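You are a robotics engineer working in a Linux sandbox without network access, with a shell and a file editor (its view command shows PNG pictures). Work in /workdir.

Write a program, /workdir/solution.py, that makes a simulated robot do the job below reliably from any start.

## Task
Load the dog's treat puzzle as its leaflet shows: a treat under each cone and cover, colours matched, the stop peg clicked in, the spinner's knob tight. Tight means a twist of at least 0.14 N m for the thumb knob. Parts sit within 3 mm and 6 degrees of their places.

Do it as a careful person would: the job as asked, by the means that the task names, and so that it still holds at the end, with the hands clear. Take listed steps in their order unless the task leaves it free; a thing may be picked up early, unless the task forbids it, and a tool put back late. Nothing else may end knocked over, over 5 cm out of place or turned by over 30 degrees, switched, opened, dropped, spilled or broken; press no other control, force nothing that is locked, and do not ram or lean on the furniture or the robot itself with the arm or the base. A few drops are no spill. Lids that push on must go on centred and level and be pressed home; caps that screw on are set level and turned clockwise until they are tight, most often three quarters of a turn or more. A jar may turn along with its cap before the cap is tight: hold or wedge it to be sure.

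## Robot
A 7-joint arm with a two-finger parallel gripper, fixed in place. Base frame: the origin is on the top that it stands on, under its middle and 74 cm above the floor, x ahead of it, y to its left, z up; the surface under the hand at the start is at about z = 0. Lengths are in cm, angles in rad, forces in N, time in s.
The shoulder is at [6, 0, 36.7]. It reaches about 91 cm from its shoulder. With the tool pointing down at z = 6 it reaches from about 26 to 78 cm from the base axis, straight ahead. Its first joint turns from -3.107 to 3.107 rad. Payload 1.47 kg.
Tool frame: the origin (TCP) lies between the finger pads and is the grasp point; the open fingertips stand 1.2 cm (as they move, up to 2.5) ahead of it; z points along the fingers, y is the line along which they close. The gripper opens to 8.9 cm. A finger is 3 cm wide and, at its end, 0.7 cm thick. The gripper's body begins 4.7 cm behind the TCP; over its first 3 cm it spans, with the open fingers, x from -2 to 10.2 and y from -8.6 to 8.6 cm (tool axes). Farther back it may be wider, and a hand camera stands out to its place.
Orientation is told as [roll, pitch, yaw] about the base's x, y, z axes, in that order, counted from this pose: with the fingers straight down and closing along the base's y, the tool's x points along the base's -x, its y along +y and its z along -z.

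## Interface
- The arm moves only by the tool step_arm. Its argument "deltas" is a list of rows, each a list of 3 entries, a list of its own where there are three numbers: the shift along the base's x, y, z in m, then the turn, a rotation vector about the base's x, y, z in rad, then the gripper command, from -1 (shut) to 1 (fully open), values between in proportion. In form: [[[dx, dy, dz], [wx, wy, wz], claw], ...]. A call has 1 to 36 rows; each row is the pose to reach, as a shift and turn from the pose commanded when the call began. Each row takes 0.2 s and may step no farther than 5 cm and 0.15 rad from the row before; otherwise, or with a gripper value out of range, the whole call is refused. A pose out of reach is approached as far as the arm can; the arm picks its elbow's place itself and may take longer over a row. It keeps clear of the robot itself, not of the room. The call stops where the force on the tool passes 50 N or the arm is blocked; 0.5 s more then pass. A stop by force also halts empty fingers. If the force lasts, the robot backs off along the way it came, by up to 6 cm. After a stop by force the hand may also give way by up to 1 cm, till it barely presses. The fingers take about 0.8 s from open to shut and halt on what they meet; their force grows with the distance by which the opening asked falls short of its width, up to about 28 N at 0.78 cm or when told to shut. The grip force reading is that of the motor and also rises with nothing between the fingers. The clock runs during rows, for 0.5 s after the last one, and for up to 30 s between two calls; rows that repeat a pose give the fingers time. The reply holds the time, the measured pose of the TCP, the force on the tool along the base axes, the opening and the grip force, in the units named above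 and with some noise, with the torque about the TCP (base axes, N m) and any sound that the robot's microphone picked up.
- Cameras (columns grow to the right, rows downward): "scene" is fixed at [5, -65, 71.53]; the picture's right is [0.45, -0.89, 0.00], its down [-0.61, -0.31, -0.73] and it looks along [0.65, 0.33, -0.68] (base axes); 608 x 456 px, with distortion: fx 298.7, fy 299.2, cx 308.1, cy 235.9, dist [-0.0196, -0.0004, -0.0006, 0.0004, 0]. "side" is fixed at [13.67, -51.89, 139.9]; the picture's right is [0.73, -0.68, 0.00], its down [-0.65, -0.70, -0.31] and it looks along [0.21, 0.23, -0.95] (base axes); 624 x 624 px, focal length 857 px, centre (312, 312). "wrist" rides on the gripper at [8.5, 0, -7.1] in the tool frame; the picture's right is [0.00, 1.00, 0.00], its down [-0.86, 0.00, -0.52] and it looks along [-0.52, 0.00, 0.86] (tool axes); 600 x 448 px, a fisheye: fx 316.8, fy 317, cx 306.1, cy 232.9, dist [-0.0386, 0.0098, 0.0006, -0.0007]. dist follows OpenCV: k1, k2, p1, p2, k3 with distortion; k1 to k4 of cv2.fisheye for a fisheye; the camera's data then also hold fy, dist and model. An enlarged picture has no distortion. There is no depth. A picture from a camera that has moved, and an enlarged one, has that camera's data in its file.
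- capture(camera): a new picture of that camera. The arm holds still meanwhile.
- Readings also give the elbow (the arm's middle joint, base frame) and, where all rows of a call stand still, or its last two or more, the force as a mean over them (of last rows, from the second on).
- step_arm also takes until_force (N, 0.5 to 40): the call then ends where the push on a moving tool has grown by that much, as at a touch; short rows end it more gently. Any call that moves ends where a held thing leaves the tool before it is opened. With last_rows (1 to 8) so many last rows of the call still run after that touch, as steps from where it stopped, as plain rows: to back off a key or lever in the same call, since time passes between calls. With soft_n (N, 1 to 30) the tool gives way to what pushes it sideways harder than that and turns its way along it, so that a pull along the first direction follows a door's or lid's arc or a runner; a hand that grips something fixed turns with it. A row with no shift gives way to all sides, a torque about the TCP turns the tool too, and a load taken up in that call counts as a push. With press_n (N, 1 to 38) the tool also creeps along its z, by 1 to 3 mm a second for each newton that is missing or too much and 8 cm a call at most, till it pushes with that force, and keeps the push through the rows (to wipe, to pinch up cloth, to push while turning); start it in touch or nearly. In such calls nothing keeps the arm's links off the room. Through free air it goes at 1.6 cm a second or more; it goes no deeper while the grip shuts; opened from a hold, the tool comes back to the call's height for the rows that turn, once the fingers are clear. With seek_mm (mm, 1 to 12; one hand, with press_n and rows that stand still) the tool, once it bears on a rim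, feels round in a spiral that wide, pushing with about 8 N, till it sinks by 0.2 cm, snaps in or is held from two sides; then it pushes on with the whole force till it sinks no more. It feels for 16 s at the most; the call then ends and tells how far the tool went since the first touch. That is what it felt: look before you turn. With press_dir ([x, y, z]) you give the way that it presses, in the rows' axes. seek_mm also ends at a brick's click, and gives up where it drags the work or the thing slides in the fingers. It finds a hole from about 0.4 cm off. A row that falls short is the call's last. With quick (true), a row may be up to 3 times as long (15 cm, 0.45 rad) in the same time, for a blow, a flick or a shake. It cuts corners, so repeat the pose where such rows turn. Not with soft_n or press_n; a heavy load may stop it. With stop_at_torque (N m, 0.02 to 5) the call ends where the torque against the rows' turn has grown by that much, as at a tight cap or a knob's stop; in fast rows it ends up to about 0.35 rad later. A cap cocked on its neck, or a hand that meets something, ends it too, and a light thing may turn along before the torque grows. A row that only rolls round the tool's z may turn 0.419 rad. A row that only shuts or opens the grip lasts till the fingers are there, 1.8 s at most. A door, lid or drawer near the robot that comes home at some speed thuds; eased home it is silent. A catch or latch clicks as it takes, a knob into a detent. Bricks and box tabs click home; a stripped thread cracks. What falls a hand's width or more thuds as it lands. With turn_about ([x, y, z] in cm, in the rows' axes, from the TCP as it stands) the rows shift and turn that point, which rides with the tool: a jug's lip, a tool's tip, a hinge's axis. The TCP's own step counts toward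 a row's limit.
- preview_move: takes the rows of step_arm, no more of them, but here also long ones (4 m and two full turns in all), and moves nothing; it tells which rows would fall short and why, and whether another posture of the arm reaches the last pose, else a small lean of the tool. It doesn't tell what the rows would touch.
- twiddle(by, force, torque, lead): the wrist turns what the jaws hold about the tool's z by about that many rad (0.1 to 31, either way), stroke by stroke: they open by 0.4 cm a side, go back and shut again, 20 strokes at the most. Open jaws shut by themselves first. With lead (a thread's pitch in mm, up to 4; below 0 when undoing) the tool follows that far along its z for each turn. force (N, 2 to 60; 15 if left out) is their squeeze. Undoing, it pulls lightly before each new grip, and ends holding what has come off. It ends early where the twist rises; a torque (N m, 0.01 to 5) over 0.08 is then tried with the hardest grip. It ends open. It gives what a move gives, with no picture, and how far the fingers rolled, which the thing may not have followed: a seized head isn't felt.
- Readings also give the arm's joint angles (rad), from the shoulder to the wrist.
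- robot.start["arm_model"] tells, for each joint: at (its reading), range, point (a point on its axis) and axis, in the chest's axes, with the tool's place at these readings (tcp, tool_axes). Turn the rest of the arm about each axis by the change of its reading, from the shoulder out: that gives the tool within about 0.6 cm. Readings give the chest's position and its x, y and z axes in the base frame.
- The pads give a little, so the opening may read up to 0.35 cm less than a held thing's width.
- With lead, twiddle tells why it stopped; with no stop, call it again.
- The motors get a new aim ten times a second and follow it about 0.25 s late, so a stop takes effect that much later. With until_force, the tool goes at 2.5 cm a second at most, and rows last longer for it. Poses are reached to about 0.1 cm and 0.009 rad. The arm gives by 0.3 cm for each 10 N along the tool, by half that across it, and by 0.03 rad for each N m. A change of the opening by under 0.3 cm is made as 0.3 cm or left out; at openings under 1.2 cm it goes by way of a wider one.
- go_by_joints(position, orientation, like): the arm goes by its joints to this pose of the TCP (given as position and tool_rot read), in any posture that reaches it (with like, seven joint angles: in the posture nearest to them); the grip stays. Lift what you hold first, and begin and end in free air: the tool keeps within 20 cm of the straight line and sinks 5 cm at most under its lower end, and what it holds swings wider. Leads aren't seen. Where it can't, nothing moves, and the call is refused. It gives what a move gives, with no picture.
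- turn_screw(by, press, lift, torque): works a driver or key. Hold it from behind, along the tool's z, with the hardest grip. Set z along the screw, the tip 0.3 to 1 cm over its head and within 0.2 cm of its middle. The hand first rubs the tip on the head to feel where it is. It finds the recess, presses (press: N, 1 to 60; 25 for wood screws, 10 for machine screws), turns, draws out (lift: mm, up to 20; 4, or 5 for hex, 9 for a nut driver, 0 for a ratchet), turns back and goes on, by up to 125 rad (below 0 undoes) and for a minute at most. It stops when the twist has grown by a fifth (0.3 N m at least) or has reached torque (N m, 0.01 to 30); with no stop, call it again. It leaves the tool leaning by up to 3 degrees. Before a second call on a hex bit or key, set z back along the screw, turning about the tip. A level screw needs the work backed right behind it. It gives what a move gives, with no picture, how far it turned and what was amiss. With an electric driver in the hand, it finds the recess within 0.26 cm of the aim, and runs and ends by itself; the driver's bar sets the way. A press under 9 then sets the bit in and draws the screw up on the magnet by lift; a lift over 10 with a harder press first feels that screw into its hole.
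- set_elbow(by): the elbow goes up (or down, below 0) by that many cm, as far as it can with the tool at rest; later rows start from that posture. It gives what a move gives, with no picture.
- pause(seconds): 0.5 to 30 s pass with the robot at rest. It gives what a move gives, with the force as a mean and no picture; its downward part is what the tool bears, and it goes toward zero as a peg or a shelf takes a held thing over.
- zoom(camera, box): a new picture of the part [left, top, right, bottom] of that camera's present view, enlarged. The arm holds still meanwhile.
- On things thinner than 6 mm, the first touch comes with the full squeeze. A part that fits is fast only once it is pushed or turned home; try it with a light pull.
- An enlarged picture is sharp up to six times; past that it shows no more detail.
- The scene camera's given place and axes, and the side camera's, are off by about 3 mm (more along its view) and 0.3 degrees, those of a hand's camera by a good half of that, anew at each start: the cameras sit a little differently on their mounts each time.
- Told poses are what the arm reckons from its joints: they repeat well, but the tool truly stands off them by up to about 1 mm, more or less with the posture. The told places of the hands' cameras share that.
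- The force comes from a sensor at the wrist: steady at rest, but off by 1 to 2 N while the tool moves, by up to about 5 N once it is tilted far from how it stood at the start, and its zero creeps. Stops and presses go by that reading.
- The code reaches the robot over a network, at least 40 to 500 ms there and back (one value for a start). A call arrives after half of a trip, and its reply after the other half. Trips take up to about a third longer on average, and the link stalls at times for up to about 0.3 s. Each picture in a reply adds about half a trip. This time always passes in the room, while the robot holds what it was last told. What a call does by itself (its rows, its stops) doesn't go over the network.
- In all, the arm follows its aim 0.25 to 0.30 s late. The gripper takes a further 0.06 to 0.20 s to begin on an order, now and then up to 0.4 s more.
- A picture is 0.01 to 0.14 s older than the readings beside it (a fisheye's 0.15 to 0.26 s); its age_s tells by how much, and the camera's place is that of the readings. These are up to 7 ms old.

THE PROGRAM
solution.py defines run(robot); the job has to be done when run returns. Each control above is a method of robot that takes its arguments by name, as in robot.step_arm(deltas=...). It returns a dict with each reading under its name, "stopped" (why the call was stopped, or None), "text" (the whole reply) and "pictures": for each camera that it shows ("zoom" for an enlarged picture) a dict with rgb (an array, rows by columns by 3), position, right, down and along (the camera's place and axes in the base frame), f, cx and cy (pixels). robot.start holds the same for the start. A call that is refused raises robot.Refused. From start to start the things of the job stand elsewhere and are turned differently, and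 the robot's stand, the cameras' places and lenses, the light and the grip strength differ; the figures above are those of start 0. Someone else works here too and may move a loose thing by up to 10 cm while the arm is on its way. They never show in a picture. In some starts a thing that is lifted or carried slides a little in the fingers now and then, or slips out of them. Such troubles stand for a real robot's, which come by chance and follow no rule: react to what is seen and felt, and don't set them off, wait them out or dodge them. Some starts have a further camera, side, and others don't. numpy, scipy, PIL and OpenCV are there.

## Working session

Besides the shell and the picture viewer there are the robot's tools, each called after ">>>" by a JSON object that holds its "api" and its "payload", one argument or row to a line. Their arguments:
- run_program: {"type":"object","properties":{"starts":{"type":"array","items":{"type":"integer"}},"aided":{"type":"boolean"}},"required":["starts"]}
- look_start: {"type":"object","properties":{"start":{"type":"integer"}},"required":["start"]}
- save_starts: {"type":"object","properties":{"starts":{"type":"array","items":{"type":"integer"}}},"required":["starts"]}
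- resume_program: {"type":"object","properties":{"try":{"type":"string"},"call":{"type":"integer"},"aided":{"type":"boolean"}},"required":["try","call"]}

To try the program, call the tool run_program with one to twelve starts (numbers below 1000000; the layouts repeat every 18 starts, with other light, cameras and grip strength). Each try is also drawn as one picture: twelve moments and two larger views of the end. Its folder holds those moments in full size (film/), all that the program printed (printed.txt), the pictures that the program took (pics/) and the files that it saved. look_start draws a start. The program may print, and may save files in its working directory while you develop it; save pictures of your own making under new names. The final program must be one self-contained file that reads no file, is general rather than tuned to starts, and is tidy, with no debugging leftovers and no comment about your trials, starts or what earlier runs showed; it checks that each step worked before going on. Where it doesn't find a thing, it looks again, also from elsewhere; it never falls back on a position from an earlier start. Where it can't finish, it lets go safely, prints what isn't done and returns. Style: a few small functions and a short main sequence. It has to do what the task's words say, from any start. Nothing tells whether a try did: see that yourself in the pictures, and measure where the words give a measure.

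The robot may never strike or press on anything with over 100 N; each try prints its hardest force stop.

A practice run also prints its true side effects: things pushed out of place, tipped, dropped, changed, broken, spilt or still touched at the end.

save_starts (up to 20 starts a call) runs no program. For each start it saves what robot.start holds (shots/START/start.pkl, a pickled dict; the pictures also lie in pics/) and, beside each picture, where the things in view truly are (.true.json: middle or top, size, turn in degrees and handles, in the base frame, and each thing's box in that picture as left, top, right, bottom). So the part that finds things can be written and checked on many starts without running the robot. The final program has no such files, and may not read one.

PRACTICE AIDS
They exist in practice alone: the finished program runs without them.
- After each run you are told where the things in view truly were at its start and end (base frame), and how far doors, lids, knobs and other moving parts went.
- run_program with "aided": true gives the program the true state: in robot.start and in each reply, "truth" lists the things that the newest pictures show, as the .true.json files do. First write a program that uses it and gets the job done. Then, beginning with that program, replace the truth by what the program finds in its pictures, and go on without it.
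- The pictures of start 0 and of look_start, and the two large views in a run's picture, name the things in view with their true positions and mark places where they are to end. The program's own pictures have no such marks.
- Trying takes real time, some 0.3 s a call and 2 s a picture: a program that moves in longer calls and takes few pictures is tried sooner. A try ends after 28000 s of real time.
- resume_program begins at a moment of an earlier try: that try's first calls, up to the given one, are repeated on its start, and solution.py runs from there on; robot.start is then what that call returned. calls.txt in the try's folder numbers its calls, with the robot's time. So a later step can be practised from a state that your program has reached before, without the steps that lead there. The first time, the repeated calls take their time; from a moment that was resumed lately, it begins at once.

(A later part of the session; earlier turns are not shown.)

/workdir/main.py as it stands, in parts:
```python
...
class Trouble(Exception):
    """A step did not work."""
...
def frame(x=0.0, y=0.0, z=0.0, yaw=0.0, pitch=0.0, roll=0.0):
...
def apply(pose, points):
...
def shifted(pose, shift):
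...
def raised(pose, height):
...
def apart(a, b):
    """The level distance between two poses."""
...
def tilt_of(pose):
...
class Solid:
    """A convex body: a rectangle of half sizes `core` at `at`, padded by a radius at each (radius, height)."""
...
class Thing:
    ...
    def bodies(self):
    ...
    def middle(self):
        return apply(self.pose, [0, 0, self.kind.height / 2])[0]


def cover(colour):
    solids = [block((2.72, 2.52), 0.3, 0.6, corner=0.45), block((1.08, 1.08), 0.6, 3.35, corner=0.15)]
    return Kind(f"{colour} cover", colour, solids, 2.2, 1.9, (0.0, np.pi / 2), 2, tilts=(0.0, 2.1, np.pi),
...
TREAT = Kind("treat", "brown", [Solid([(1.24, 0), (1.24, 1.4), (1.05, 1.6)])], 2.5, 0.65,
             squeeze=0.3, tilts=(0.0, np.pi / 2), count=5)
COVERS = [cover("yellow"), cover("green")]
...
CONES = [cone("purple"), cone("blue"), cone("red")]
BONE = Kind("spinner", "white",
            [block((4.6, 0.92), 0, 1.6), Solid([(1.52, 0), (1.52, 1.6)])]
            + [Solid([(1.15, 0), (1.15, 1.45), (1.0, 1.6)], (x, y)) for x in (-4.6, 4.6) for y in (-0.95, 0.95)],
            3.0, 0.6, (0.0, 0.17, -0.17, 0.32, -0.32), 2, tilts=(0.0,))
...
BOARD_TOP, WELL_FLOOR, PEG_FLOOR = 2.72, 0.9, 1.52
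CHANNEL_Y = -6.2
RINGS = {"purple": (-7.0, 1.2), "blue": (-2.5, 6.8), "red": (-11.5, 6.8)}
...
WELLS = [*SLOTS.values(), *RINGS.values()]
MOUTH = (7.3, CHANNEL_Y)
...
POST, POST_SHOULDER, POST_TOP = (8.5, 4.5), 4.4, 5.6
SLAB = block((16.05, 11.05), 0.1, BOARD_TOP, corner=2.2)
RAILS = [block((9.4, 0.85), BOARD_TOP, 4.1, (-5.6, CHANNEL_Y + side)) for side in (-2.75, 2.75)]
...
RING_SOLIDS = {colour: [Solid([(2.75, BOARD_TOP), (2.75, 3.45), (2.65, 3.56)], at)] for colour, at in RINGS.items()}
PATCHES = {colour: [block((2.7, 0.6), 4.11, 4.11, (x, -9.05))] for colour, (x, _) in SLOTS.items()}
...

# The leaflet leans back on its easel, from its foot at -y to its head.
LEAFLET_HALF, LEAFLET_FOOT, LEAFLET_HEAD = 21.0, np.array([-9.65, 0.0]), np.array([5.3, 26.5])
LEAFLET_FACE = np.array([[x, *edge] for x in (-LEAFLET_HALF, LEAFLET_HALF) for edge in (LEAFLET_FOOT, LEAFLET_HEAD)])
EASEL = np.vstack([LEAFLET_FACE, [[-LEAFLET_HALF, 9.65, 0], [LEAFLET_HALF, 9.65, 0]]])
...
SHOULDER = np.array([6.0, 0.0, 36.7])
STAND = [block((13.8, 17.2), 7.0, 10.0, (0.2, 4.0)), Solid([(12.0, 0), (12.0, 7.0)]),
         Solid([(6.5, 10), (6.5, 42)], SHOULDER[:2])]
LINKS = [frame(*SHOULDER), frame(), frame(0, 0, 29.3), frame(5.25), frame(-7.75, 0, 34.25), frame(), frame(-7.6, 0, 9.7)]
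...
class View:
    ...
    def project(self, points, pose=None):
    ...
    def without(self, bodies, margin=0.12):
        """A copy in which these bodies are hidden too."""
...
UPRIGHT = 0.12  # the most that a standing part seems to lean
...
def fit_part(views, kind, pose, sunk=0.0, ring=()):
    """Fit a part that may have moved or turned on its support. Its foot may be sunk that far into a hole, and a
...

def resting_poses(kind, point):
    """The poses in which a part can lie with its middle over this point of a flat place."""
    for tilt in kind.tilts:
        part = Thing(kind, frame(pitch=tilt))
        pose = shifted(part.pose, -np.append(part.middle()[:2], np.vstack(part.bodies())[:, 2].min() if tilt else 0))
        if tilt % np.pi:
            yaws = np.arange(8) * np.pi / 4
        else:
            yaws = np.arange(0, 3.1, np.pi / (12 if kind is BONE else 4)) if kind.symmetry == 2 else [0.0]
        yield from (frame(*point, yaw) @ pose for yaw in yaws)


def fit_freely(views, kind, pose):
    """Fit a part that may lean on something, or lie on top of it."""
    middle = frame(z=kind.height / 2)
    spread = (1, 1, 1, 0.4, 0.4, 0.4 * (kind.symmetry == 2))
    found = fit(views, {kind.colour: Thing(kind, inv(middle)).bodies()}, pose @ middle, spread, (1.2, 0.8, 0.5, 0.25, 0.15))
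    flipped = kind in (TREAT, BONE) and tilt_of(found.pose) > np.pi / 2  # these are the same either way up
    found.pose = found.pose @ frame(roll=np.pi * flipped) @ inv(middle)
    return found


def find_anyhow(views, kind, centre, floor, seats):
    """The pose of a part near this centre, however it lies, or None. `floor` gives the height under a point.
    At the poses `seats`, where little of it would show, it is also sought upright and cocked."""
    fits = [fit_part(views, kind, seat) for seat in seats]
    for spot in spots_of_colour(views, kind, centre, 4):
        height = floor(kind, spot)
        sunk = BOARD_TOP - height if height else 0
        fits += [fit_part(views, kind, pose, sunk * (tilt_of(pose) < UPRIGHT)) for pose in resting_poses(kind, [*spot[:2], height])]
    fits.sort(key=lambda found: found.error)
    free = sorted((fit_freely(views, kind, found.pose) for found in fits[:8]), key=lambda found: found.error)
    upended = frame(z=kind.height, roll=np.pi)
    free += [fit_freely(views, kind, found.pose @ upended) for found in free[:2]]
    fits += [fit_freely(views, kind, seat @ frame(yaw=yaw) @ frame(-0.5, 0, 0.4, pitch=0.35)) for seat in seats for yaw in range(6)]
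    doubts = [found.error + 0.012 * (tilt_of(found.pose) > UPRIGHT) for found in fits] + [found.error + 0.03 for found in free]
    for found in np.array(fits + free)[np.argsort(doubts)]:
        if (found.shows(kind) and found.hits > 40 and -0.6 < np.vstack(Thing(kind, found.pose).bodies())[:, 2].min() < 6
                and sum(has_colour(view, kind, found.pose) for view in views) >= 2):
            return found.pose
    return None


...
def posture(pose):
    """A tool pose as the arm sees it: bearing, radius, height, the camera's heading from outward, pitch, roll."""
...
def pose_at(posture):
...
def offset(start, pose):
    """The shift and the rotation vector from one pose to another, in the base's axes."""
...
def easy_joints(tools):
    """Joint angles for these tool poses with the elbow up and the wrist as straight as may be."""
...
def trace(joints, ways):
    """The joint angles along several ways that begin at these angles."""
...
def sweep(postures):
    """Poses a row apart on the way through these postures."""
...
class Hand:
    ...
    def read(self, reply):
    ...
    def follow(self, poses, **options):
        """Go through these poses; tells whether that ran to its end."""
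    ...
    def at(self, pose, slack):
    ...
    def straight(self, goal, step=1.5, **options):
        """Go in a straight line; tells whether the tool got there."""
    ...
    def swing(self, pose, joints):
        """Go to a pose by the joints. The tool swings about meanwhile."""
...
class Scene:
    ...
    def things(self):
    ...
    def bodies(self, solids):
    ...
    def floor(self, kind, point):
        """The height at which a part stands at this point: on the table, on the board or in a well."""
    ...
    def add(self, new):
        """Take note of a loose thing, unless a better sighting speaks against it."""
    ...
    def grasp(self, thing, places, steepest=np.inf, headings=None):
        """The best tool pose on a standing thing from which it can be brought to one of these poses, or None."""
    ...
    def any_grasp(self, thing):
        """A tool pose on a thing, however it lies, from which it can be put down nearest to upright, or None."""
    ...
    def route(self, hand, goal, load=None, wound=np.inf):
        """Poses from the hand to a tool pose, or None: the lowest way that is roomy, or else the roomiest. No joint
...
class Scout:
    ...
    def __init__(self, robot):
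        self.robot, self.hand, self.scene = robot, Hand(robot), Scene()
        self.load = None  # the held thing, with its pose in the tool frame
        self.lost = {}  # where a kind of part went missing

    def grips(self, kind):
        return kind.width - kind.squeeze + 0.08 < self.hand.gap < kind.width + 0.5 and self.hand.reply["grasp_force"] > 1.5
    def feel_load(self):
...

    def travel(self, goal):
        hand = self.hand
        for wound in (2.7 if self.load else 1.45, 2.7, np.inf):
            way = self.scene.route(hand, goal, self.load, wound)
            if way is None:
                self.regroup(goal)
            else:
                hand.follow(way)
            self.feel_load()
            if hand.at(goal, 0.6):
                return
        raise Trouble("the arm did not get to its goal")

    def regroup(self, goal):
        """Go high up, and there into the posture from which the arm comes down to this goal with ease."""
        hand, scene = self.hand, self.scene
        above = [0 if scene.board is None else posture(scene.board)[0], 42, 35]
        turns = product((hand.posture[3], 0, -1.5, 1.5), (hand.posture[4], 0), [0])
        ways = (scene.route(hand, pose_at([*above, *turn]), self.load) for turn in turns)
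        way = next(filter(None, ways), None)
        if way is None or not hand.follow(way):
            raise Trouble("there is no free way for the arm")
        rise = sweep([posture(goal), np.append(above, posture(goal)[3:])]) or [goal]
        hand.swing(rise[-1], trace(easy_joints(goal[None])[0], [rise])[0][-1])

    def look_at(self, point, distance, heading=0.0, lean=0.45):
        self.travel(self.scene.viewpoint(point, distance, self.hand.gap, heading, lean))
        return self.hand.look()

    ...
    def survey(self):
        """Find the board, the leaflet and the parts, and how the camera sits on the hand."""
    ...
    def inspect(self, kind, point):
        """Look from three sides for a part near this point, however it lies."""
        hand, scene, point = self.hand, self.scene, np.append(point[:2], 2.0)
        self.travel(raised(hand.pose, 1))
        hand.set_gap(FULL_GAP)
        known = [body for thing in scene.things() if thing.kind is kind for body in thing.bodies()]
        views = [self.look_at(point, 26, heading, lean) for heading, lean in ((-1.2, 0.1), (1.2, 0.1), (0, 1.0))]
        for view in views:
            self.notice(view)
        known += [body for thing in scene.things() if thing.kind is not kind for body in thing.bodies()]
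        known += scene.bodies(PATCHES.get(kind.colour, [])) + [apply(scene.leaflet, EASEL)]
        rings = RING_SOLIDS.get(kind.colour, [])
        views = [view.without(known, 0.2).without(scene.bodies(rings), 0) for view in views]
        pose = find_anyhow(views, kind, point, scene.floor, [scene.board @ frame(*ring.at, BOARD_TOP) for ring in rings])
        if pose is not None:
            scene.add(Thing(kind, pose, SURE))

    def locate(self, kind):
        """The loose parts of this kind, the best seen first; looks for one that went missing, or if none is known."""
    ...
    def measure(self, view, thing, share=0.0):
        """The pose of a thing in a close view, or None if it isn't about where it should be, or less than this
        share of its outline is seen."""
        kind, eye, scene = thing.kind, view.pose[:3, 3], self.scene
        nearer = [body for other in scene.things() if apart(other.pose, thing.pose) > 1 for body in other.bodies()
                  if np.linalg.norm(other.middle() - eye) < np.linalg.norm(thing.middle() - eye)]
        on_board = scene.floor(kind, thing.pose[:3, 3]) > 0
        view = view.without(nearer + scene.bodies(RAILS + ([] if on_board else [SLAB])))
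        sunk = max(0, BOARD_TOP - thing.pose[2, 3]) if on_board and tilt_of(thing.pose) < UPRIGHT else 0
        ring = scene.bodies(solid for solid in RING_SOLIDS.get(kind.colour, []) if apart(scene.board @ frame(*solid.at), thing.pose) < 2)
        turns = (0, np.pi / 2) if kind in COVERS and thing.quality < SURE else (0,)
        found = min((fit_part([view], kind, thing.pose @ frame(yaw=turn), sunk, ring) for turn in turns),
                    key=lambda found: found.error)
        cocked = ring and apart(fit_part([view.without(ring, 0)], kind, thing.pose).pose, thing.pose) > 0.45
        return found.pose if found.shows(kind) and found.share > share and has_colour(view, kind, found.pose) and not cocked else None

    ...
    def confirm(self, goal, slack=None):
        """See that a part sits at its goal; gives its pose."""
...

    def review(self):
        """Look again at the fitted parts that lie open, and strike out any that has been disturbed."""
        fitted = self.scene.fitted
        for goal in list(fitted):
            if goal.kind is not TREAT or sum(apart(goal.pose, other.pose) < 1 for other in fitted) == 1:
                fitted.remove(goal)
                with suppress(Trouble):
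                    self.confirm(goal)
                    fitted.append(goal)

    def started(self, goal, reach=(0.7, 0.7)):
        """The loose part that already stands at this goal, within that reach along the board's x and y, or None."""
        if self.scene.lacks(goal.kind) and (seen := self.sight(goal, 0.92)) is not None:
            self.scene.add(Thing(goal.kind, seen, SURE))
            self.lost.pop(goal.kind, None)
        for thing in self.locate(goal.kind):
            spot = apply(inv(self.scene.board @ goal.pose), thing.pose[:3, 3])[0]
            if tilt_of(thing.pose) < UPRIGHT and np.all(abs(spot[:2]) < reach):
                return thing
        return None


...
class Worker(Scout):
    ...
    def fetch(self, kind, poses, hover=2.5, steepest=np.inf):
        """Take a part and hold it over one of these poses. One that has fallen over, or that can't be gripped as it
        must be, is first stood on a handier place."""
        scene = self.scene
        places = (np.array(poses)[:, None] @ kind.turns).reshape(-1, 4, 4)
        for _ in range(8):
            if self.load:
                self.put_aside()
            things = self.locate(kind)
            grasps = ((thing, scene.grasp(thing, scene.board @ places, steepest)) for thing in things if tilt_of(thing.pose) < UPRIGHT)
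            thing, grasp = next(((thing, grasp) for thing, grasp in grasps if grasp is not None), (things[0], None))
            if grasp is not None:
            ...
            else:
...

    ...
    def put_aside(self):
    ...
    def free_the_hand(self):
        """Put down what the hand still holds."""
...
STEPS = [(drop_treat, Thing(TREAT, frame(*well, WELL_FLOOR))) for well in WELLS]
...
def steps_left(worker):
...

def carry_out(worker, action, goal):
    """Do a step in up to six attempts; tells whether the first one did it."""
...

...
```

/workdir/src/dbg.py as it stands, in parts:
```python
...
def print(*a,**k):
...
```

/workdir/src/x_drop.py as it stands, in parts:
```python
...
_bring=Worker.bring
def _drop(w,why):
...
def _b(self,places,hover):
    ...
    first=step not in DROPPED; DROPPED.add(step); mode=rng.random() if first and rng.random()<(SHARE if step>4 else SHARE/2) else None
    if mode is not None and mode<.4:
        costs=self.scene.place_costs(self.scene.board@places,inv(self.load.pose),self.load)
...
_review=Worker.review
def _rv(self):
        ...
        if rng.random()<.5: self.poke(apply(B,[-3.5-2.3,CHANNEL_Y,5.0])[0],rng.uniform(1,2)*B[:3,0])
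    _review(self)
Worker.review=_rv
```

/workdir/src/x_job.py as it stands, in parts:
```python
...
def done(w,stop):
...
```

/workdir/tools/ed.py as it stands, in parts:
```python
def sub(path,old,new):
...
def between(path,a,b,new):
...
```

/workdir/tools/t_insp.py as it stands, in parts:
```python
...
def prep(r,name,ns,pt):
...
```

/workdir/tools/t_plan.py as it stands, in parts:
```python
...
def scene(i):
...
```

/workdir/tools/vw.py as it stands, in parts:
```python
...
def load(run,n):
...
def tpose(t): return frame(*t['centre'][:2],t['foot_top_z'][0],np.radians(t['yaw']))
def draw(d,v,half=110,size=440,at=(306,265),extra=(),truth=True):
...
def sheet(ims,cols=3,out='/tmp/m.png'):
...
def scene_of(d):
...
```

```bash
cd /workdir; export PYTHONPATH=tools:$PYTHONPATH; cat tools/ed.py; python3 - <<'E'
from ed import *
sub(S,'''         Solid([(6.5, 10), (6.5, 42)], SHOULDER[:2])]''','''         Solid([(6.5, 10), (6.5, 42)], SHOULDER[:2]), Solid([(2.5, 10), (2.5, 120)], (-10, 17))]''')
sub(S,'''
# The leaflet leans back''','''
# Poses on the board at which little of a stray part would show: on another treat, in the channel, under the knob,
# and in a ring of its own colour, upright or cocked.
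NOOKS = {TREAT: [frame(*well, WELL_FLOOR + 1.55, yaw) @ frame(0.5) for well in WELLS for yaw in (0, 2.1, 4.2)],
         BONE: [frame(*POST, BOARD_TOP, yaw) for yaw in np.arange(0, np.pi, 0.27)]}
NOOKS |= {kind: [frame(x, CHANNEL_Y, BOARD_TOP) for x in np.arange(-11.5, MOUTH[0], 1.2)] for kind in COVERS}
NOOKS |= {kind: [frame(*RINGS[kind.colour], BOARD_TOP, yaw) @ (frame(-0.5, 0, 0.4, pitch=0.35) if yaw else frame())
                 for yaw in np.arange(7) * np.pi / 3] for kind in CONES}

# The leaflet leans back''')
sub(V,'''def find_anyhow(views, kind, centre, floor, seats):
    """The pose of a part near this centre, however it lies, or None. `floor` gives the height under a point.
    At the poses `seats`, where little of it would show, it is also sought upright and cocked."""
    fits = [fit_part(views, kind, seat) for seat in seats]
''','''def find_anyhow(views, kind, centre, floor, nooks):
    """The pose of a part near this centre or near one of the poses `nooks`, however it lies, or None.
    `floor` gives the height under a point."""
    fits = [(fit_part if tilt_of(nook) < UPRIGHT else fit_freely)(views, kind, nook) for nook in nooks]
''')
sub(V,'''    fits += [fit_freely(views, kind, seat @ frame(yaw=yaw) @ frame(-0.5, 0, 0.4, pitch=0.35)) for seat in seats for yaw in range(6)]
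''','')
sub(J,'''        known += scene.bodies(PATCHES.get(kind.colour, [])) + [apply(scene.leaflet, EASEL)]
        rings = RING_SOLIDS.get(kind.colour, [])
        views = [view.without(known, 0.2).without(scene.bodies(rings), 0) for view in views]
        pose = find_anyhow(views, kind, point, scene.floor, [scene.board @ frame(*ring.at, BOARD_TOP) for ring in rings])
''','''        known += scene.bodies(RAILS if kind in COVERS else []) + [apply(scene.leaflet, EASEL)]
        views = [view.without(known, 0.2).without(scene.bodies(RING_SOLIDS.get(kind.colour, [])), 0) for view in views]
        nooks = [scene.board @ nook for nook in NOOKS.get(kind, []) if apart(scene.board @ nook, frame(*point)) < 20]
        pose = find_anyhow(views, kind, point, scene.floor, nooks)
''')
sub(J,'''        nearer = [body for other in scene.things() if apart(other.pose, thing.pose) > 1 for body in other.bodies()
                  if np.linalg.norm(other.middle() - eye) < np.linalg.norm(thing.middle() - eye)]
        on_board = scene.floor(kind, thing.pose[:3, 3]) > 0
        view = view.without(nearer + scene.bodies(RAILS + ([] if on_board else [SLAB])))
''','''        others = [other for other in scene.things() if np.linalg.norm(offset(other.pose, thing.pose)[0]) > 1]
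        confusing = [body for other in others for body in other.bodies()
                     if other.kind is kind or np.linalg.norm(other.middle() - eye) < np.linalg.norm(thing.middle() - eye)]
        on_board = scene.floor(kind, thing.pose[:3, 3]) > 0
        view = view.without(confusing + scene.bodies(RAILS + ([] if on_board else [SLAB])))
''')
sub(J,'''        cocked = ring and apart(fit_part([view.without(ring, 0)], kind, thing.pose).pose, thing.pose) > 0.45
''','''        cocked = ring and found.share < 0.88 and apart(fit_part([view.without(ring, 0)], kind, thing.pose).pose, thing.pose) > 0.38
''')
E
grep -n "def sub" -A8 tools/ed.py | head -3; cat tools/t_insp.py; cat tools/t_routes.sh
```

```text
def sub(path,old,new):
    s=open(path).read(); assert s.count(old)==1,(path,old,s.count(old)); open(path,'w').write(s.replace(old,new))
def between(path,a,b,new):
    s=open(path).read(); i=s.index(a); j=s.index(b,i); open(path,'w').write(s[:i]+new+s[j:])
S,V,M,P,J,D=['/workdir/src/'+n+'.py' for n in '1_shapes 2_vision 3_motion 4_plan 5_job dbg'.split()]
1:def sub(path,old,new):
2-    s=open(path).read(); assert s.count(old)==1,(path,old,s.count(old)); open(path,'w').write(s.replace(old,new))
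3-def between(path,a,b,new):
"""t_insp.py part/of globs : find_anyhow on recorded inspections"""
import sys,time,re,os; sys.path[:0]=['/workdir','/workdir/tools']
from vw import *
def cases(globs,per=3):
    for r in sorted(sum([glob.glob('/workdir/runs/'+g) for g in globs],[])):
        ns=sorted(int(f[1:-4]) for f in os.listdir(r) if re.match(r'v\d+\.pkl',f)); seen={}
        for l in open(r+'/log.txt'):
            m=re.match(r'\[(\d+)\] inspect: (.*?) at \[([^\]]*)\]',l)
            if m:
                seen[m[2]]=seen.get(m[2],0)+1
                if seen[m[2]]<=per: yield r,m[2],[n for n in ns if n<=int(m[1])][-3:],np.array(m[3].split(),float)
def prep(r,name,ns,pt):
    k=[k for k in KINDS if name==k.name][0]; ds=[pickle.load(open(f'{r}/v{n:03d}.pkl','rb')) for n in ns]; s=scene_of(ds[-1]); s0=scene_of(ds[0])
    known=[b for t in s0.things() if t.kind is k for b in t.bodies()]+[b for t in s.things() if t.kind is not k for b in t.bodies()]+[apply(s.leaflet,EASEL)]+s.bodies(PATCHES.get(k.colour,[])); s.seats=[s.board@frame(*x.at,BOARD_TOP) for x in RING_SOLIDS.get(k.colour,[])]
    T=[t for t in ds[-1]['truth'] if t['name']==NAME[k.name.split()[-1]] and np.hypot(*(pt-t['centre'][:2]))<24 and not any(np.linalg.norm(x.middle()-t['centre'])<.8 for x in s0.things())]
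    return k,ds,s,[view_of(d).without(known,.2).without(s.bodies(RING_SOLIDS.get(k.colour,[])),0) for d in ds],T
if __name__=='__main__':
  i,n=map(int,sys.argv[1].split('/'))
  for r,name,ns,pt in list(cases(sys.argv[2:],int(os.environ.get('PER',3))))[i::n]:
    k,ds,s,vs,T=prep(r,name,ns,pt); t0=time.time(); p=find_anyhow(vs,k,np.append(pt,2),s.floor,s.seats)
    if p is None: res='None'
    else:
        c=Thing(k,p).middle(); t=min(T,key=lambda t:np.linalg.norm(c-t['centre']),default=None); tl=np.degrees(tilt_of(p))
        res=f'{c} {tl:.0f}'
        if t and np.linalg.norm(c-t['centre'])<.4 and (abs(tl-t['tilt'])<7 or k in(TREAT,BONE) and abs(180-tl-t['tilt'])<7): res='ok '+f"{np.linalg.norm(c-t['centre']):.2f} z{c[2]:.1f} t{t['tilt']}"; T=''
    print(r[14:],name,ns,res,[(t['centre'],t['tilt']) for t in T] or '',f'{time.time()-t0:.0f}s',flush=True)
cd /workdir; export OMP_NUM_THREADS=1; (python3 tools/t_route.py 0 1 2 3 4 5 6 7 8 > /tmp/a.txt 2>&1 &  python3 tools/t_route.py 9 10 11 12 13 14 15 16 17 > /tmp/b.txt 2>&1; wait); cat /tmp/a.txt /tmp/b.txt | sed -E 's/\] [a-z]{3}:.*REGROUP/] R/'
```

```bash
cd /workdir; export PYTHONPATH=tools:$PYTHONPATH; python3 - <<'E'
from ed import *
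sub(J,'''        self.lost = {}  # where a kind of part went missing
''','''        self.lost = {}  # where a kind of part went missing
        self.troubles = 0  # since the last step that was finished
''')
between(J,'    def review(self):','    def started(','''    def review(self):
        """Look again at the fitted parts that lie open, and strike out those that have been disturbed; tells
        whether all was well."""
        scene, count = self.scene, len(self.scene.fitted)
        for goal in list(scene.fitted):
            if goal.kind is not TREAT or sum(apart(scene.board @ goal.pose, thing.pose) < 3 for thing in scene.things()) == 1:
                scene.fitted.remove(goal)
                with suppress(Trouble):
                    self.confirm(goal)
                    scene.fitted.append(goal)
        return len(scene.fitted) == count

''')
sub(J,'''            if self.load:
                self.put_aside()
            things = self.locate(kind)''','''            if self.load:
                self.put_aside()
                if self.troubles and not self.review():
                    raise Trouble("a part that was in its place has been disturbed")
            things = self.locate(kind)''')
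s=open(J).read(); s=s[:s.index('def carry_out(')]+'''def next_step(worker):
    """Do the first step that is left. After trouble, and at the end, look over what has been done."""
    action, goal = steps_left(worker)[0]
    worker.free_the_hand()
    action(worker, goal)
    worker.scene.fitted.append(goal)
    if worker.troubles or not steps_left(worker):
        worker.review()
    worker.troubles = 0


def run(robot):
    worker = Worker(robot)
    for _ in range(len(STEPS) + 30):
        try:
            if not worker.scene.homes:
                worker.survey()
            elif steps_left(worker) and worker.troubles < 7:
                next_step(worker)
        except (Trouble, robot.Refused) as trouble:
            print(f"Trouble: {trouble}.")
            worker.troubles += 1
    with suppress(Trouble, robot.Refused):
        worker.free_the_hand()
        worker.hand.straight(raised(worker.hand.pose, 8))
    if steps := steps_left(worker):
        print(f"Not done: {', '.join(goal.kind.name for _, goal in steps)}.")
'''
open(J,'w').write(s)
between(J,'    def travel(self, goal):','    def look_at(','''    def travel(self, goal):
        hand, stuck = self.hand, False
        for wound in (2.7 if self.load else 1.45, 2.7, np.inf):
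            way = None if stuck else self.scene.route(hand, goal, self.load, wound)
            if way is None:
                self.regroup(goal)
            else:
                hand.follow(way)
            self.feel_load()
            if hand.at(goal, 0.6):
                return
            stuck = way is not None and wound < 2
        raise Trouble("the arm did not get to its goal")

    def regroup(self, goal):
        """Go high up, and there into the posture from which the arm comes down to this goal with ease."""
        hand, scene = self.hand, self.scene
        above = [0 if scene.board is None else posture(scene.board)[0], 42, 35]
        turns = product((hand.posture[3], 0, -1.5, 1.5), (hand.posture[4], 0), [0])
        ways = (scene.route(hand, pose_at([*above, *turn]), self.load) for turn in turns)
        way = next(filter(None, ways), None)
        if way is None or not hand.follow(way) or hand.pose[2, 3] < 28:
            raise Trouble("there is no free way for the arm")
        rise = sweep([posture(goal), np.append(above, posture(goal)[3:])]) or [goal]
        hand.swing(rise[-1], trace(easy_joints(goal[None])[0], [rise])[0][-1])

''')
sub('/workdir/src/x_drop.py','''    _review(self)
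''','''    return _review(self)
''')
sub('/workdir/tools/t_insp.py',"+s.bodies(PATCHES.get(k.colour,[])); s.seats=[s.board@frame(*x.at,BOARD_TOP) for x in RING_SOLIDS.get(k.colour,[])]","+s.bodies(RAILS if k in COVERS else []); s.seats=[s.board@n for n in NOOKS.get(k,[]) if apart(s.board@n,frame(*pt))<20]")
E
./build.sh; cat build.sh; export OMP_NUM_THREADS=1; (PER=2 python3 tools/t_insp.py 0/2 '043*' > /tmp/a.txt 2>&1 & PER=2 python3 tools/t_insp.py 1/2 '043*' > /tmp/b.txt 2>&1; wait); cat /tmp/a.txt /tmp/b.txt | sort | cut -c1-200
```

```text
#!/bin/bash
cd /workdir; cat src/[1-9]_*.py > main.py; cp main.py solution.py
for f in "$@"; do cat src/$f.py >> solution.py; done
043_start10 red cone [534, 536, 538] ok 0.08 z1.9 t104  8s
043_start10 red cone [554, 556, 558] ok 0.15 z2.6 t0  8s
043_start10 spinner [605, 608, 610] ok 0.12 z0.8 t0  13s
043_start10 spinner [636, 639, 641] None [([32.7, -0.8, 3.5], 0)] 14s
043_start10 stop peg [178, 181, 183] None  8s
043_start10 stop peg [195, 197, 199] [22.11 -5.34  1.34] 90 [([22.2, -4.9, 1.3], 90)] 8s
043_start10 thumb knob [711, 714, 716] ok 0.24 z1.4 t180  6s
043_start10 thumb knob [733, 736, 738] ok 0.08 z1.5 t69  7s
043_start11 treat [26, 28, 30] ok 0.08 z0.8 t0  7s
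043_start11 treat [93, 96, 98] [ 56.96 -19.26   3.13] 26 [([56.8, -19.2, 3.2], 0)] 8s
043_start6 blue cone [379, 381, 383] ok 0.22 z3.0 t76  8s
043_start6 blue cone [403, 405, 407] ok 0.15 z2.6 t0  8s
043_start6 green cover [595, 597, 599] [ 52.25 -15.58   4.4 ] 0 [([51.4, -16.7, 4.4], 0)] 8s
043_start6 green cover [603, 606, 608] [ 52.5  -15.41   4.4 ] 0 [([51.4, -16.7, 4.4], 0)] 8s
043_start6 treat [130, 133, 135] ok 0.22 z4.0 t90  8s
043_start6 treat [78, 80, 82] ok 0.17 z4.0 t90  9s
043_start7 blue cone [354, 357, 359] ok 0.19 z5.2 t42  7s
043_start7 stop peg [252, 254, 256] ok 0.20 z3.6 t37  8s
043_start7 thumb knob [492, 495, 497] None [([60.9, -26.8, 6.0], 94)] 7s
043_start7 thumb knob [501, 504, 506] ok 0.16 z5.9 t94  6s
043_start7 treat [56, 59, 61] ok 0.08 z0.8 t0  9s
043_start7 yellow cover [159, 162, 164] ok 0.12 z4.4 t0  12s
043_start8 blue cone [334, 336, 338] ok 0.14 z5.5 t15  7s
043_start8 blue cone [499, 502, 504] [ 53.3  -11.43   5.13] 14 [([53.3, -11.0, 5.3], 0)] 6s
043_start8 green cover [216, 218, 220] ok 0.12 z4.4 t0  12s
043_start8 yellow cover [131, 134, 136] ok 0.14 z4.4 t0  13s
043_start8 yellow cover [140, 143, 145] ok 0.17 z4.4 t0  13s
```

```bash
cd /workdir; export PYTHONPATH=tools:$PYTHONPATH; cat tools/d_insp.py; python3 - <<'E'
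from t_insp import *
ims=[]
for r,name,ns,pt in (('043_start10','spinner',[636,639,641],(32.7,-.8,3.5)),('043_start6','green cover',[595,597,599],(51.4,-16.7,4.4))):
    k,ds,s,vs,T=prep('/workdir/runs/'+r,name,ns,np.array(pt[:2]))
    for d,v in zip(ds,vs): ims.append(draw(d,v,110,360,v.project(np.array([pt]))[0],extra=[(k.solids,tpose(T[0]),(0,255,0))],truth=False))
sheet(ims)
E
grep -E "^\[(63[0-9]|64[0-9]|65[0-9])\]" runs/043_start10/log.txt | cut -c1-200 | head
```

```text
"""d_insp.py run_start n3 : candidates of one inspection, drawn"""
import sys; sys.path[:0]=['/workdir','/workdir/tools']
from t_insp import *; import main
r,name,ns,pt=[c for c in cases([sys.argv[1]],99) if c[2][-1]>=int(sys.argv[2])][0]
k,ds,s,vs,T=prep(r,name,ns,pt); F=[]
for fn in ('fit_part','fit_freely'):
    def w(f,fn=fn):
        def g(*a): x=f(*a); F.append((x,fn)); return x
        return g
    setattr(main,fn,w(getattr(main,fn)))
p=main.find_anyhow(vs,k,np.append(pt,2),s.floor,s.seats)
print(name,ns,[(t['centre'],t['tilt']) for t in T],'spots',spots_of_colour(vs,k,np.append(pt,2),4))
F.sort(key=lambda x:x[0].error)
for x,fn in F[:int(os.environ.get('N',8))]: print(fn,Thing(k,x.pose).middle(),f'{np.degrees(tilt_of(x.pose)):.0f} n{x.hits} s{x.share:.2f} e{x.error:.3f}',[int(has_colour(v,k,x.pose)) for v in vs])
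p=F[0][0].pose if p is None else p; c=np.array(T[0]['centre']) if T else p[:3,3]
sheet([draw(d,v,int(os.environ.get('H',45)),330,v.project(c),[(k.solids,p,(255,0,255))],False) for d,v in zip(ds,vs)])
[630] check_board: True (n153 s0.88 e0.045) err [ 0.08 -0.14] 0.4
[630] measure: spinner MISSING (n22 s0.15 e0.257) err [6.48 2.75 0.02] yaw 57.4
[634] regroup: unflip for [-0.18 28.88 17.15 -1.04  0.    0.  ]  q [-0.   -0.18  0.14  2.17  0.02  1.15  1.01]
[641] inspect: spinner at [32.71 -0.61] (n107 s0.25 e0.231)(n155 s0.41 e0.188)(n153 s0.40 e0.188) known  truth [([32.7, -0.8, 3.5], 0)]
[650] inspect: spinner at [21.91  7.25] (n73 s0.35 e0.209)(n321 s0.98 e0.039)(n321 s0.98 e0.039) known [32.61 -0.85  3.52] q2.0 tilt 0 err [-0.09 -0.05  0.02] yaw -0.3 truth [([32.7, -0.8, 3.5], 0)]
[653] measure: spinner  (n144 s0.92 e0.047) err [-0.05 -0.    0.02] yaw -0.3
[656] grip: spinner True gap 3.08 f 27.6 r27 psi -1.0 lean -0 t=1417.1
[659] check_board: True (n147 s0.98 e0.028) err [-0.01 -0.09] 0.1
```

View /tmp/m.png

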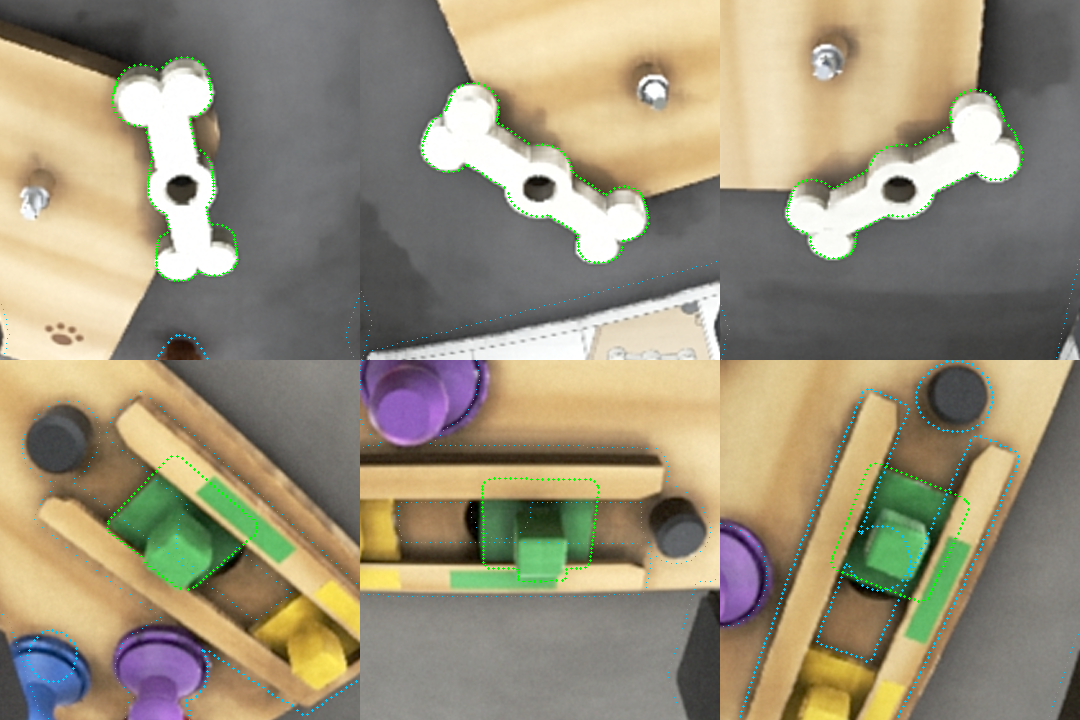

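```bash
cd /workdir; export PYTHONPATH=tools:$PYTHONPATH; N=14 python3 tools/d_insp.py 043_start6 599
```

```text
green cover [595, 597, 599] [([51.4, -16.7, 4.4], 0)] spots [array([ 52.69, -17.27,   3.  ]), array([ 50.19, -17.77,   0.9 ]), array([ 52.19, -19.27,   6.5 ]), array([ 53.69, -15.77,   6.5 ])]
fit_freely [ 51.31 -16.24   4.15] 6 n61 s1.00 e0.013 [1, 1, 1]
fit_freely [ 50.71 -16.96   4.18] 5 n60 s1.00 e0.013 [1, 1, 1]
fit_freely [ 50.88 -17.13   1.73] 174 n60 s1.00 e0.015 [1, 1, 1]
fit_freely [ 51.52 -16.41   1.71] 173 n61 s1.00 e0.015 [1, 1, 1]
fit_part [ 52.25 -15.58   4.4 ] 0 n54 s0.98 e0.018 [1, 1, 1]
fit_freely [ 50.82 -17.2    4.47] 4 n57 s0.98 e0.019 [1, 1, 1]
fit_part [ 50.71 -17.28   4.4 ] 0 n53 s0.98 e0.019 [1, 1, 1]
fit_freely [ 52.22 -15.61   4.33] 3 n58 s0.98 e0.020 [1, 1, 1]
fit_part [ 51.41 -16.39   4.4 ] 0 n60 s0.95 e0.025 [1, 1, 1]
fit_part [ 50.63 -17.25   4.4 ] 0 n61 s0.84 e0.063 [1, 1, 1]
fit_freely [ 52.16 -17.19   4.2 ] 130 n62 s0.78 e0.078 [1, 1, 1]
fit_freely [ 52.06 -17.35   4.12] 130 n59 s0.78 e0.084 [1, 1, 1]
fit_part [ 52.33 -17.15   4.52] 120 n40 s0.51 e0.153 [1, 1, 1]
fit_freely [ 54.42 -15.91   3.47] 111 n77 s0.41 e0.191 [1, 1, 1]
```

```bash
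cd /workdir; export PYTHONPATH=tools:$PYTHONPATH; python3 - <<'E'
from ed import *
sub(J,'''        known += [body for thing in scene.things() if thing.kind is not kind for body in thing.bodies()]
        known += scene.bodies(RAILS if kind in COVERS else []) + [apply(scene.leaflet, EASEL)]
        views = [view.without(known, 0.2).without(scene.bodies(RING_SOLIDS.get(kind.colour, [])), 0) for view in views]
''','''        known += [body for thing in scene.things() if thing.kind is not kind and not thing.in_a_well() for body in thing.bodies()]
        fixed = scene.bodies(RAILS if kind in COVERS else RING_SOLIDS.get(kind.colour, []))
        views = [view.without(known + [apply(scene.leaflet, EASEL)], 0.2).without(fixed, 0) for view in views]
''')
sub(S,'''        return apply(self.pose, [0, 0, self.kind.height / 2])[0]
''','''        return apply(self.pose, [0, 0, self.kind.height / 2])[0]

    def in_a_well(self):
        return abs(self.pose[2, 3] - WELL_FLOOR) < 0.01
''')
between(V,'def resting_poses(','def fit_freely(','''def resting_poses(kind, point):
    """The poses in which a part can lie on the table with its bulk, which is an end of the spinner, over this point."""
    for tilt in kind.tilts:
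        part = Thing(kind, frame(4.4 * (kind is BONE), pitch=tilt))
        bulk = (0, 0) if kind is BONE else part.middle()[:2]
        pose = shifted(part.pose, -np.append(bulk, np.vstack(part.bodies())[:, 2].min() if tilt else 0))
        if tilt % np.pi or kind is BONE:
            yaws = np.arange(0, 6.2, np.pi / (10 if kind is BONE else 4))
        else:
            yaws = np.arange(4) * np.pi / 4 if kind in COVERS else [0.0]
        yield from (frame(*point[:2], 0, yaw) @ pose for yaw in yaws)


''')
sub(V,'''        height = floor(kind, spot)
        sunk = BOARD_TOP - height if height else 0
        fits += [fit_part(views, kind, pose, sunk * (tilt_of(pose) < UPRIGHT)) for pose in resting_poses(kind, [*spot[:2], height])]
''','''        for pose in resting_poses(kind, spot):
            height = floor(kind, Thing(kind, pose).middle())
            sunk = BOARD_TOP - height if height and tilt_of(pose) < UPRIGHT else 0
            fits.append(fit_part(views, kind, raised(pose, height), sunk))
''')
T='/workdir/tools/t_insp.py'
sub(T,"if t.kind is not k for b in t.bodies()]+[apply(s.leaflet,EASEL)]+s.bodies(RAILS if k in COVERS else [])","if t.kind is not k and not t.in_a_well() for b in t.bodies()]+[apply(s.leaflet,EASEL)]")
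sub(T,"without(s.bodies(RING_SOLIDS.get(k.colour,[])),0)","without(s.bodies(RAILS if k in COVERS else RING_SOLIDS.get(k.colour,[])),0)")
E
./build.sh;  export OMP_NUM_THREADS=1; (PER=3 python3 tools/t_insp.py 0/2 '043*' '03[3-5]*' > /tmp/a.txt 2>&1 & PER=3 python3 tools/t_insp.py 1/2 '043*' '03[3-5]*' > /tmp/b.txt 2>&1; wait); cat /tmp/a.txt /tmp/b.txt | sort | grep -E "spinner|cover|None|\(" | cut -c1-170; cat /tmp/a.txt /tmp/b.txt | grep -c " ok "
```

```text
033_start17 spinner [271, 273, 275] ok 0.23 z0.8 t0  17s
034_start1 blue cone [335, 337, 339] None  4s
034_start1 yellow cover [135, 137, 139] ok 0.15 z1.7 t0  11s
034_start3 green cover [185, 187, 189] ok 0.19 z4.4 t0  13s
034_start4 green cover [210, 213, 215] ok 0.10 z4.4 t0  12s
034_start4 spinner [541, 543, 545] ok 0.11 z3.2 t24  18s
034_start5 treat [68, 71, 73] [52.29 22.44  3.93] 69 [([52.4, 22.4, 4.0], 44)] 8s
034_start5 yellow cover [191, 193, 195] ok 0.11 z4.4 t0  13s
043_start10 spinner [605, 608, 610] ok 0.12 z0.8 t0  18s
043_start10 spinner [636, 639, 641] ok 0.11 z3.5 t0  20s
043_start10 spinner [645, 648, 650] ok 0.10 z3.5 t0  19s
043_start10 stop peg [178, 181, 183] None  9s
043_start10 stop peg [195, 197, 199] [22.11 -5.34  1.34] 90 [([22.2, -4.9, 1.3], 90)] 8s
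043_start10 stop peg [208, 210, 212] [22.21 -5.12  1.6 ] 180 [([22.2, -4.9, 1.3], 90)] 8s
043_start11 treat [139, 142, 144] [ 56.83 -19.05   3.14] 17 [([57.6, -19.3, 1.7], 0), ([56.8, -19.2, 3.2], 0)] 8s
043_start11 treat [93, 96, 98] [ 56.96 -19.26   3.13] 26 [([56.8, -19.2, 3.2], 0)] 7s
043_start6 green cover [595, 597, 599] [ 50.85 -17.05   4.4 ] 0 [([51.4, -16.7, 4.4], 0)] 10s
043_start6 green cover [603, 606, 608] ok 0.37 z4.4 t0  10s
043_start6 green cover [612, 615, 617] [ 51.01 -16.93   4.4 ] 0 [([51.4, -16.7, 4.4], 0)] 9s
043_start7 thumb knob [492, 495, 497] None [([60.9, -26.8, 6.0], 94)] 6s
043_start7 yellow cover [159, 162, 164] ok 0.11 z4.4 t0  13s
043_start8 blue cone [499, 502, 504] [ 53.3  -11.43   5.13] 14 [([53.3, -11.0, 5.3], 0)] 6s
043_start8 blue cone [553, 556, 558] [ 53.23 -11.33   5.11] 12 [([53.3, -11.0, 5.3], 0)] 6s
043_start8 green cover [216, 218, 220] ok 0.11 z4.4 t0  13s
043_start8 yellow cover [131, 134, 136] ok 0.14 z4.4 t0  14s
043_start8 yellow cover [140, 143, 145] ok 0.16 z4.4 t0  13s
043_start8 yellow cover [149, 152, 154] ok 0.21 z4.4 t0  12s
68
```

```bash
cd /workdir; export PYTHONPATH=tools:$PYTHONPATH; cat > /tmp/c.py <<'E'
from vw import *
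d=load('43.11',98)[0]; s=scene_of(d); s.fitted=[Thing(TREAT,frame(*w,WELL_FLOOR)) for w in WELLS[:4]]
for w in WELLS[:4]:
  for off in ((0,0),(.7,0),(0,.6)):
    for tilt in (0,.35):
        t=Thing(TREAT,s.board@frame(w[0]+off[0],w[1]+off[1],2.5+tilt*.5,0,tilt),2); s.loose=[t]
        places=(np.array([frame(*WELLS[4],WELL_FLOOR+2)])[:,None]@TREAT.turns).reshape(-1,4,4)
        g=s.grasp(t,s.board@places) if not tilt else None; a=s.any_grasp(t)
        print(w,off,tilt,g is not None,None if a is None else np.round(apply(a,[0,0,2.49])[0][2],2))
E
python3 /tmp/c.py; tools/t_routes.sh 2>&1 | tail -40 | cut -c1-200
```

```text
(-11.5, -6.2) (0, 0) 0 False 3.16
(-11.5, -6.2) (0, 0) 0.35 False None
(-11.5, -6.2) (0.7, 0) 0 False 3.15
(-11.5, -6.2) (0.7, 0) 0.35 False None
(-11.5, -6.2) (0, 0.6) 0 False 3.25
(-11.5, -6.2) (0, 0.6) 0.35 False None
(-3.5, -6.2) (0, 0) 0 False 3.15
(-3.5, -6.2) (0, 0) 0.35 False None
(-3.5, -6.2) (0.7, 0) 0 False 3.15
(-3.5, -6.2) (0.7, 0) 0.35 False None
(-3.5, -6.2) (0, 0.6) 0 False 3.05
(-3.5, -6.2) (0, 0.6) 0.35 False None
(-7.0, 1.2) (0, 0) 0 False 3.85
(-7.0, 1.2) (0, 0) 0.35 False 3.93
(-7.0, 1.2) (0.7, 0) 0 False 3.85
(-7.0, 1.2) (0.7, 0) 0.35 False 3.93
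(-7.0, 1.2) (0, 0.6) 0 False 3.85
(-7.0, 1.2) (0, 0.6) 0.35 False 3.93
(-2.5, 6.8) (0, 0) 0 False 3.85
(-2.5, 6.8) (0, 0) 0.35 False 3.93
(-2.5, 6.8) (0.7, 0) 0 False 3.85
(-2.5, 6.8) (0.7, 0) 0.35 False 3.93
(-2.5, 6.8) (0, 0.6) 0 False 3.85
(-2.5, 6.8) (0, 0.6) 0.35 False 3.93
bash: line 245: tools/t_routes.sh: Permission denied
```

```bash
cd /workdir; export PYTHONPATH=tools:$PYTHONPATH; cat tools/t_route.py | head -70; bash tools/t_routes.sh 2>&1 | tail -40 | cut -c1-200
```

```text
import sys; sys.path[:0]=['/workdir','/workdir/tools']
from t_plan import *; import kin
class Fake:
    class Refused(Exception): pass
    def __init__(s,i):
        s.q=np.array(pickle.load(open(f'/workdir/shots/{i}/start.pkl','rb'))['joint angles']); s.gap=8.9; s.hits=[]; s.tag=''; s.rows=0; s.start=s.reply(); s.worst=np.zeros(7); s.low=99
    def reply(s):
        T=chain(s.q[None])[0,7]
        return dict(position=T[:3,3],tool_rot=Rotation.from_matrix(T[:3,:3]*[-1,1,-1]).as_euler('xyz'),finger_gap=s.gap,stopped=None,**{'joint angles':s.q})
    def step_arm(s,deltas,**o):
        T=chain(s.q[None])[0,7]
        for d,w,c in deltas:
            G=shifted(T,np.array(d)*100); G[:3,:3]=twist([0,0,0,*w])[:3,:3]@T[:3,:3]; s.rows+=1
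            s.q=drawn_to(s.q[None],G[None],3)[0]; s.worst=np.maximum(s.worst,abs(s.q)); s.low=min(s.low,chain(s.q[None])[0,3,2,3])
            if np.any(s.q<kin.RG[:,0]) or np.any(s.q>kin.RG[:,1]):
                if s.tag not in s.hits: s.hits.append(s.tag)
                s.q=np.clip(s.q,*kin.RG.T)
        s.gap=(c+1)*FULL_GAP/2
        return s.reply()
    def go_by_joints(s,position,orientation,like):
        G=frame(*position,*orientation[::-1])@np.diag([-1.,1,-1,1]); s.q=drawn_to(np.array([like]),G[None],5)[0]; s.re.append(s.tag); return s.reply()
for i in map(int,sys.argv[1:] or range(18)):
    R=Fake(i); R.re=[]; w=Worker(R); s=w.scene=scene(i); h=w.hand; w.feel_load=lambda:0; wells=list(WELLS); fails=[]; T=[]; out=[]; t0=time.time()
    def go(goal,tag):
        R.tag=tag; t=time.time()
        try: w.travel(goal)
        except Trouble as e: print(tag,h.posture,h.joints,leeway(h.joints[None],h.pose[None]),s.room(h.pose[None],h.joints[None],h.gap).min(),'->',posture(goal)); fails.append(tag+':'+str(e)[:14]); R.q=easy_joints(goal[None])[0]; h.read(R.reply())
        T.append(time.time()-t); R.tag=tag+'+'
    def pick(th,g):
        k=th.kind; h.set_gap(k.width+OPEN); go(backed(g,APPROACH),k.colour+' app'); h.straight(g); h.set_gap(k.width); s.loose.remove(th); w.load=Thing(k,inv(g)@th.pose); h.straight(backed(g,LIFT))
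    def drop(tool): h.straight(tool); h.set_gap(w.load.kind.width+LET_GO); w.load=None; h.straight(raised(tool,5))
    h.straight(raised(h.pose,max(0,33-h.pose[2,3])))
    for p in w.on_board([(0,3),(27,0),(-27,0)]): go(s.viewpoint(p,40,8.9,0,.45),'survey')
    for a in (-1.6,0,1.6): go(s.viewpoint(w.on_board([(0,0)])[0],24,8.9,a,0),'close')
    for th in sorted(s.loose,key=lambda t:KINDS.index(t.kind)):
        k=th.kind; steep=1; hover=2.8
        if k is TREAT: x=wells.pop(0); stops=[frame(*x,.9+z) for z in DROPS]
        elif k in COVERS: stops=[frame(*MOUTH,BOARD_TOP)]
        elif k is PEG: stops=[frame(*PEG_HOLE,1.6)]; hover=3.2
        elif k in CONES: stops=[frame(*RINGS[k.colour],2.8)]
        elif k is BONE: stops=[frame(*POST,2.8)]; hover=4.5
        else: stops=[frame(*POST,4.4)]; steep=0
        places=(s.board@np.array(stops)[:,None]@k.turns).reshape(-1,4,4)
        g=s.grasp(th,places,steep); st=''
        if g is None:
            g=s.any_grasp(th); st='S'+desc(g)+'>'
            if g is None: fails.append(k.name+' NO GRASP'); continue
            pick(th,g); r=s.rest(w.load); go(raised(r,2.5),k.colour+' ASIDE'); th.pose=r@w.load.pose; drop(r); s.loose.append(th); g=s.grasp(th,places,steep)
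            if g is None: fails.append(k.name+' NO 2nd GRASP'); continue
        if st or abs(posture(g)[4])>.01: out.append(k.colour[:3]+':'+st+desc(g))
        pick(th,g); c=s.place_costs(places,inv(w.load.pose),w.load); P=places[c.argmin()]; tool=P@inv(w.load.pose); go(raised(tool,hover),k.colour+' BRING'); drop(tool)
        if k in COVERS:
            th.pose=P; s.loose.append(th); stops=[frame(*SLOTS[k.colour],BOARD_TOP)]; slots=s.board@stops[0]@k.turns; g=s.grasp(th,slots,headings=[np.pi/2])
            if g is None: fails.append('slide')
            else:
                go(backed(g,APPROACH),'slide'); h.straight(g); slot=min(slots,key=lambda x:abs(wrap(yaw_of(x)-yaw_of(P)))); h.straight(slot@inv(P)@g); h.straight(raised(h.pose,5))
            s.loose.remove(th)
        go(s.viewpoint((s.board@stops[0])[:3,3],20,k.width+.8,None,0 if k in CONES else .5),k.colour+' look')
        if k is not TREAT: s.fitted.append(Thing(k,stops[-1]))
    print(i,f'{time.time()-t0:.0f}s max {max(T):.1f} rows {R.rows} low {R.low:.0f}',R.worst[::2],*out,'REGROUP',R.re,'HITS',R.hits,'FAILS',fails,flush=True)
0 18s max 0.6 rows 1154 low 36 [1.7  1.83 1.19 2.51] R ['brown app'] HITS [] FAILS []
1 19s max 3.6 rows 1112 low 37 [2.86 1.44 1.   2.54] R ['brown BRING'] HITS [] FAILS []
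2 19s max 0.8 rows 1249 low 38 [2.21 1.97 1.61 2.58] R ['brown app', 'brown app'] HITS [] FAILS []
3 17s max 0.5 rows 1145 low 34 [2.26 2.71 1.62 2.48] R ['close', 'brown look'] HITS [] FAILS []
4 16s max 0.6 rows 1072 low 36 [2.16 1.93 1.42 2.48] R ['brown app', 'purple app'] HITS [] FAILS []
5 19s max 2.0 rows 1064 low 34 [2.14 1.59 1.28 2.66] R ['survey'] HITS [] FAILS []
6 17s max 0.7 rows 1152 low 37 [2.36 2.57 1.06 2.38] R ['brown look'] HITS [] FAILS []
7 18s max 1.0 rows 1160 low 36 [1.94 1.82 1.1  2.55] R ['brown app'] HITS [] FAILS []
8 17s max 0.4 rows 1126 low 36 [2.07 1.92 1.09 2.45] R ['brown app'] HITS [] FAILS []
9 19s max 1.8 rows 1035 low 36 [1.86 1.83 1.07 2.58] R ['survey', 'black app'] HITS [] FAILS []
10 17s max 0.7 rows 1067 low 36 [2.1  2.13 1.26 2.45] R ['brown look', 'yellow app'] HITS [] FAILS []
11 18s max 0.6 rows 1031 low 38 [2.09 2.62 1.29 2.48] R [] HITS [] FAILS []
12 16s max 0.4 rows 1152 low 36 [2.34 2.52 1.25 2.59] R ['blue look'] HITS [] FAILS []
13 18s max 1.7 rows 1118 low 37 [2.97 2.57 1.68 2.59] R ['yellow look', 'purple BRING'] HITS [] FAILS []
14 20s max 2.3 rows 1130 low 54 [2.57 2.64 1.38 2.77] R ['white look'] HITS [] FAILS []
15 17s max 0.4 rows 1122 low 32 [1.59 1.92 1.37 2.56] R ['brown app'] HITS [] FAILS []
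16 17s max 0.7 rows 1092 low 48 [3.02 2.34 1.36 2.73] R [] HITS [] FAILS []
17 18s max 0.6 rows 1066 low 36 [1.81 1.2  1.38 2.56] R [] HITS [] FAILS []
```

```bash
cd /workdir; export PYTHONPATH=tools:$PYTHONPATH; python3 - <<'E'
from ed import *
X='/workdir/src/x_drop.py'
sub(X,"SALT=1","SALT=2")
sub(X,"    if mode is not None and mode<.4:","""    if first and step==4 and rng.random()<.4:
        k=rng.integers(4); places2=places.copy(); places2[:,:2,3]=np.add(WELLS[k],rng.normal(0,.3,2)); t=_bring(self,places2,hover)
        if t is not None: h.straight(raised(h.pose,-1)); _drop(self,'stack')
    if mode is not None and mode<.4:""")
E
./build.sh dbg x_drop; cp -r src bak/src_044
```

```text
(no output)
```

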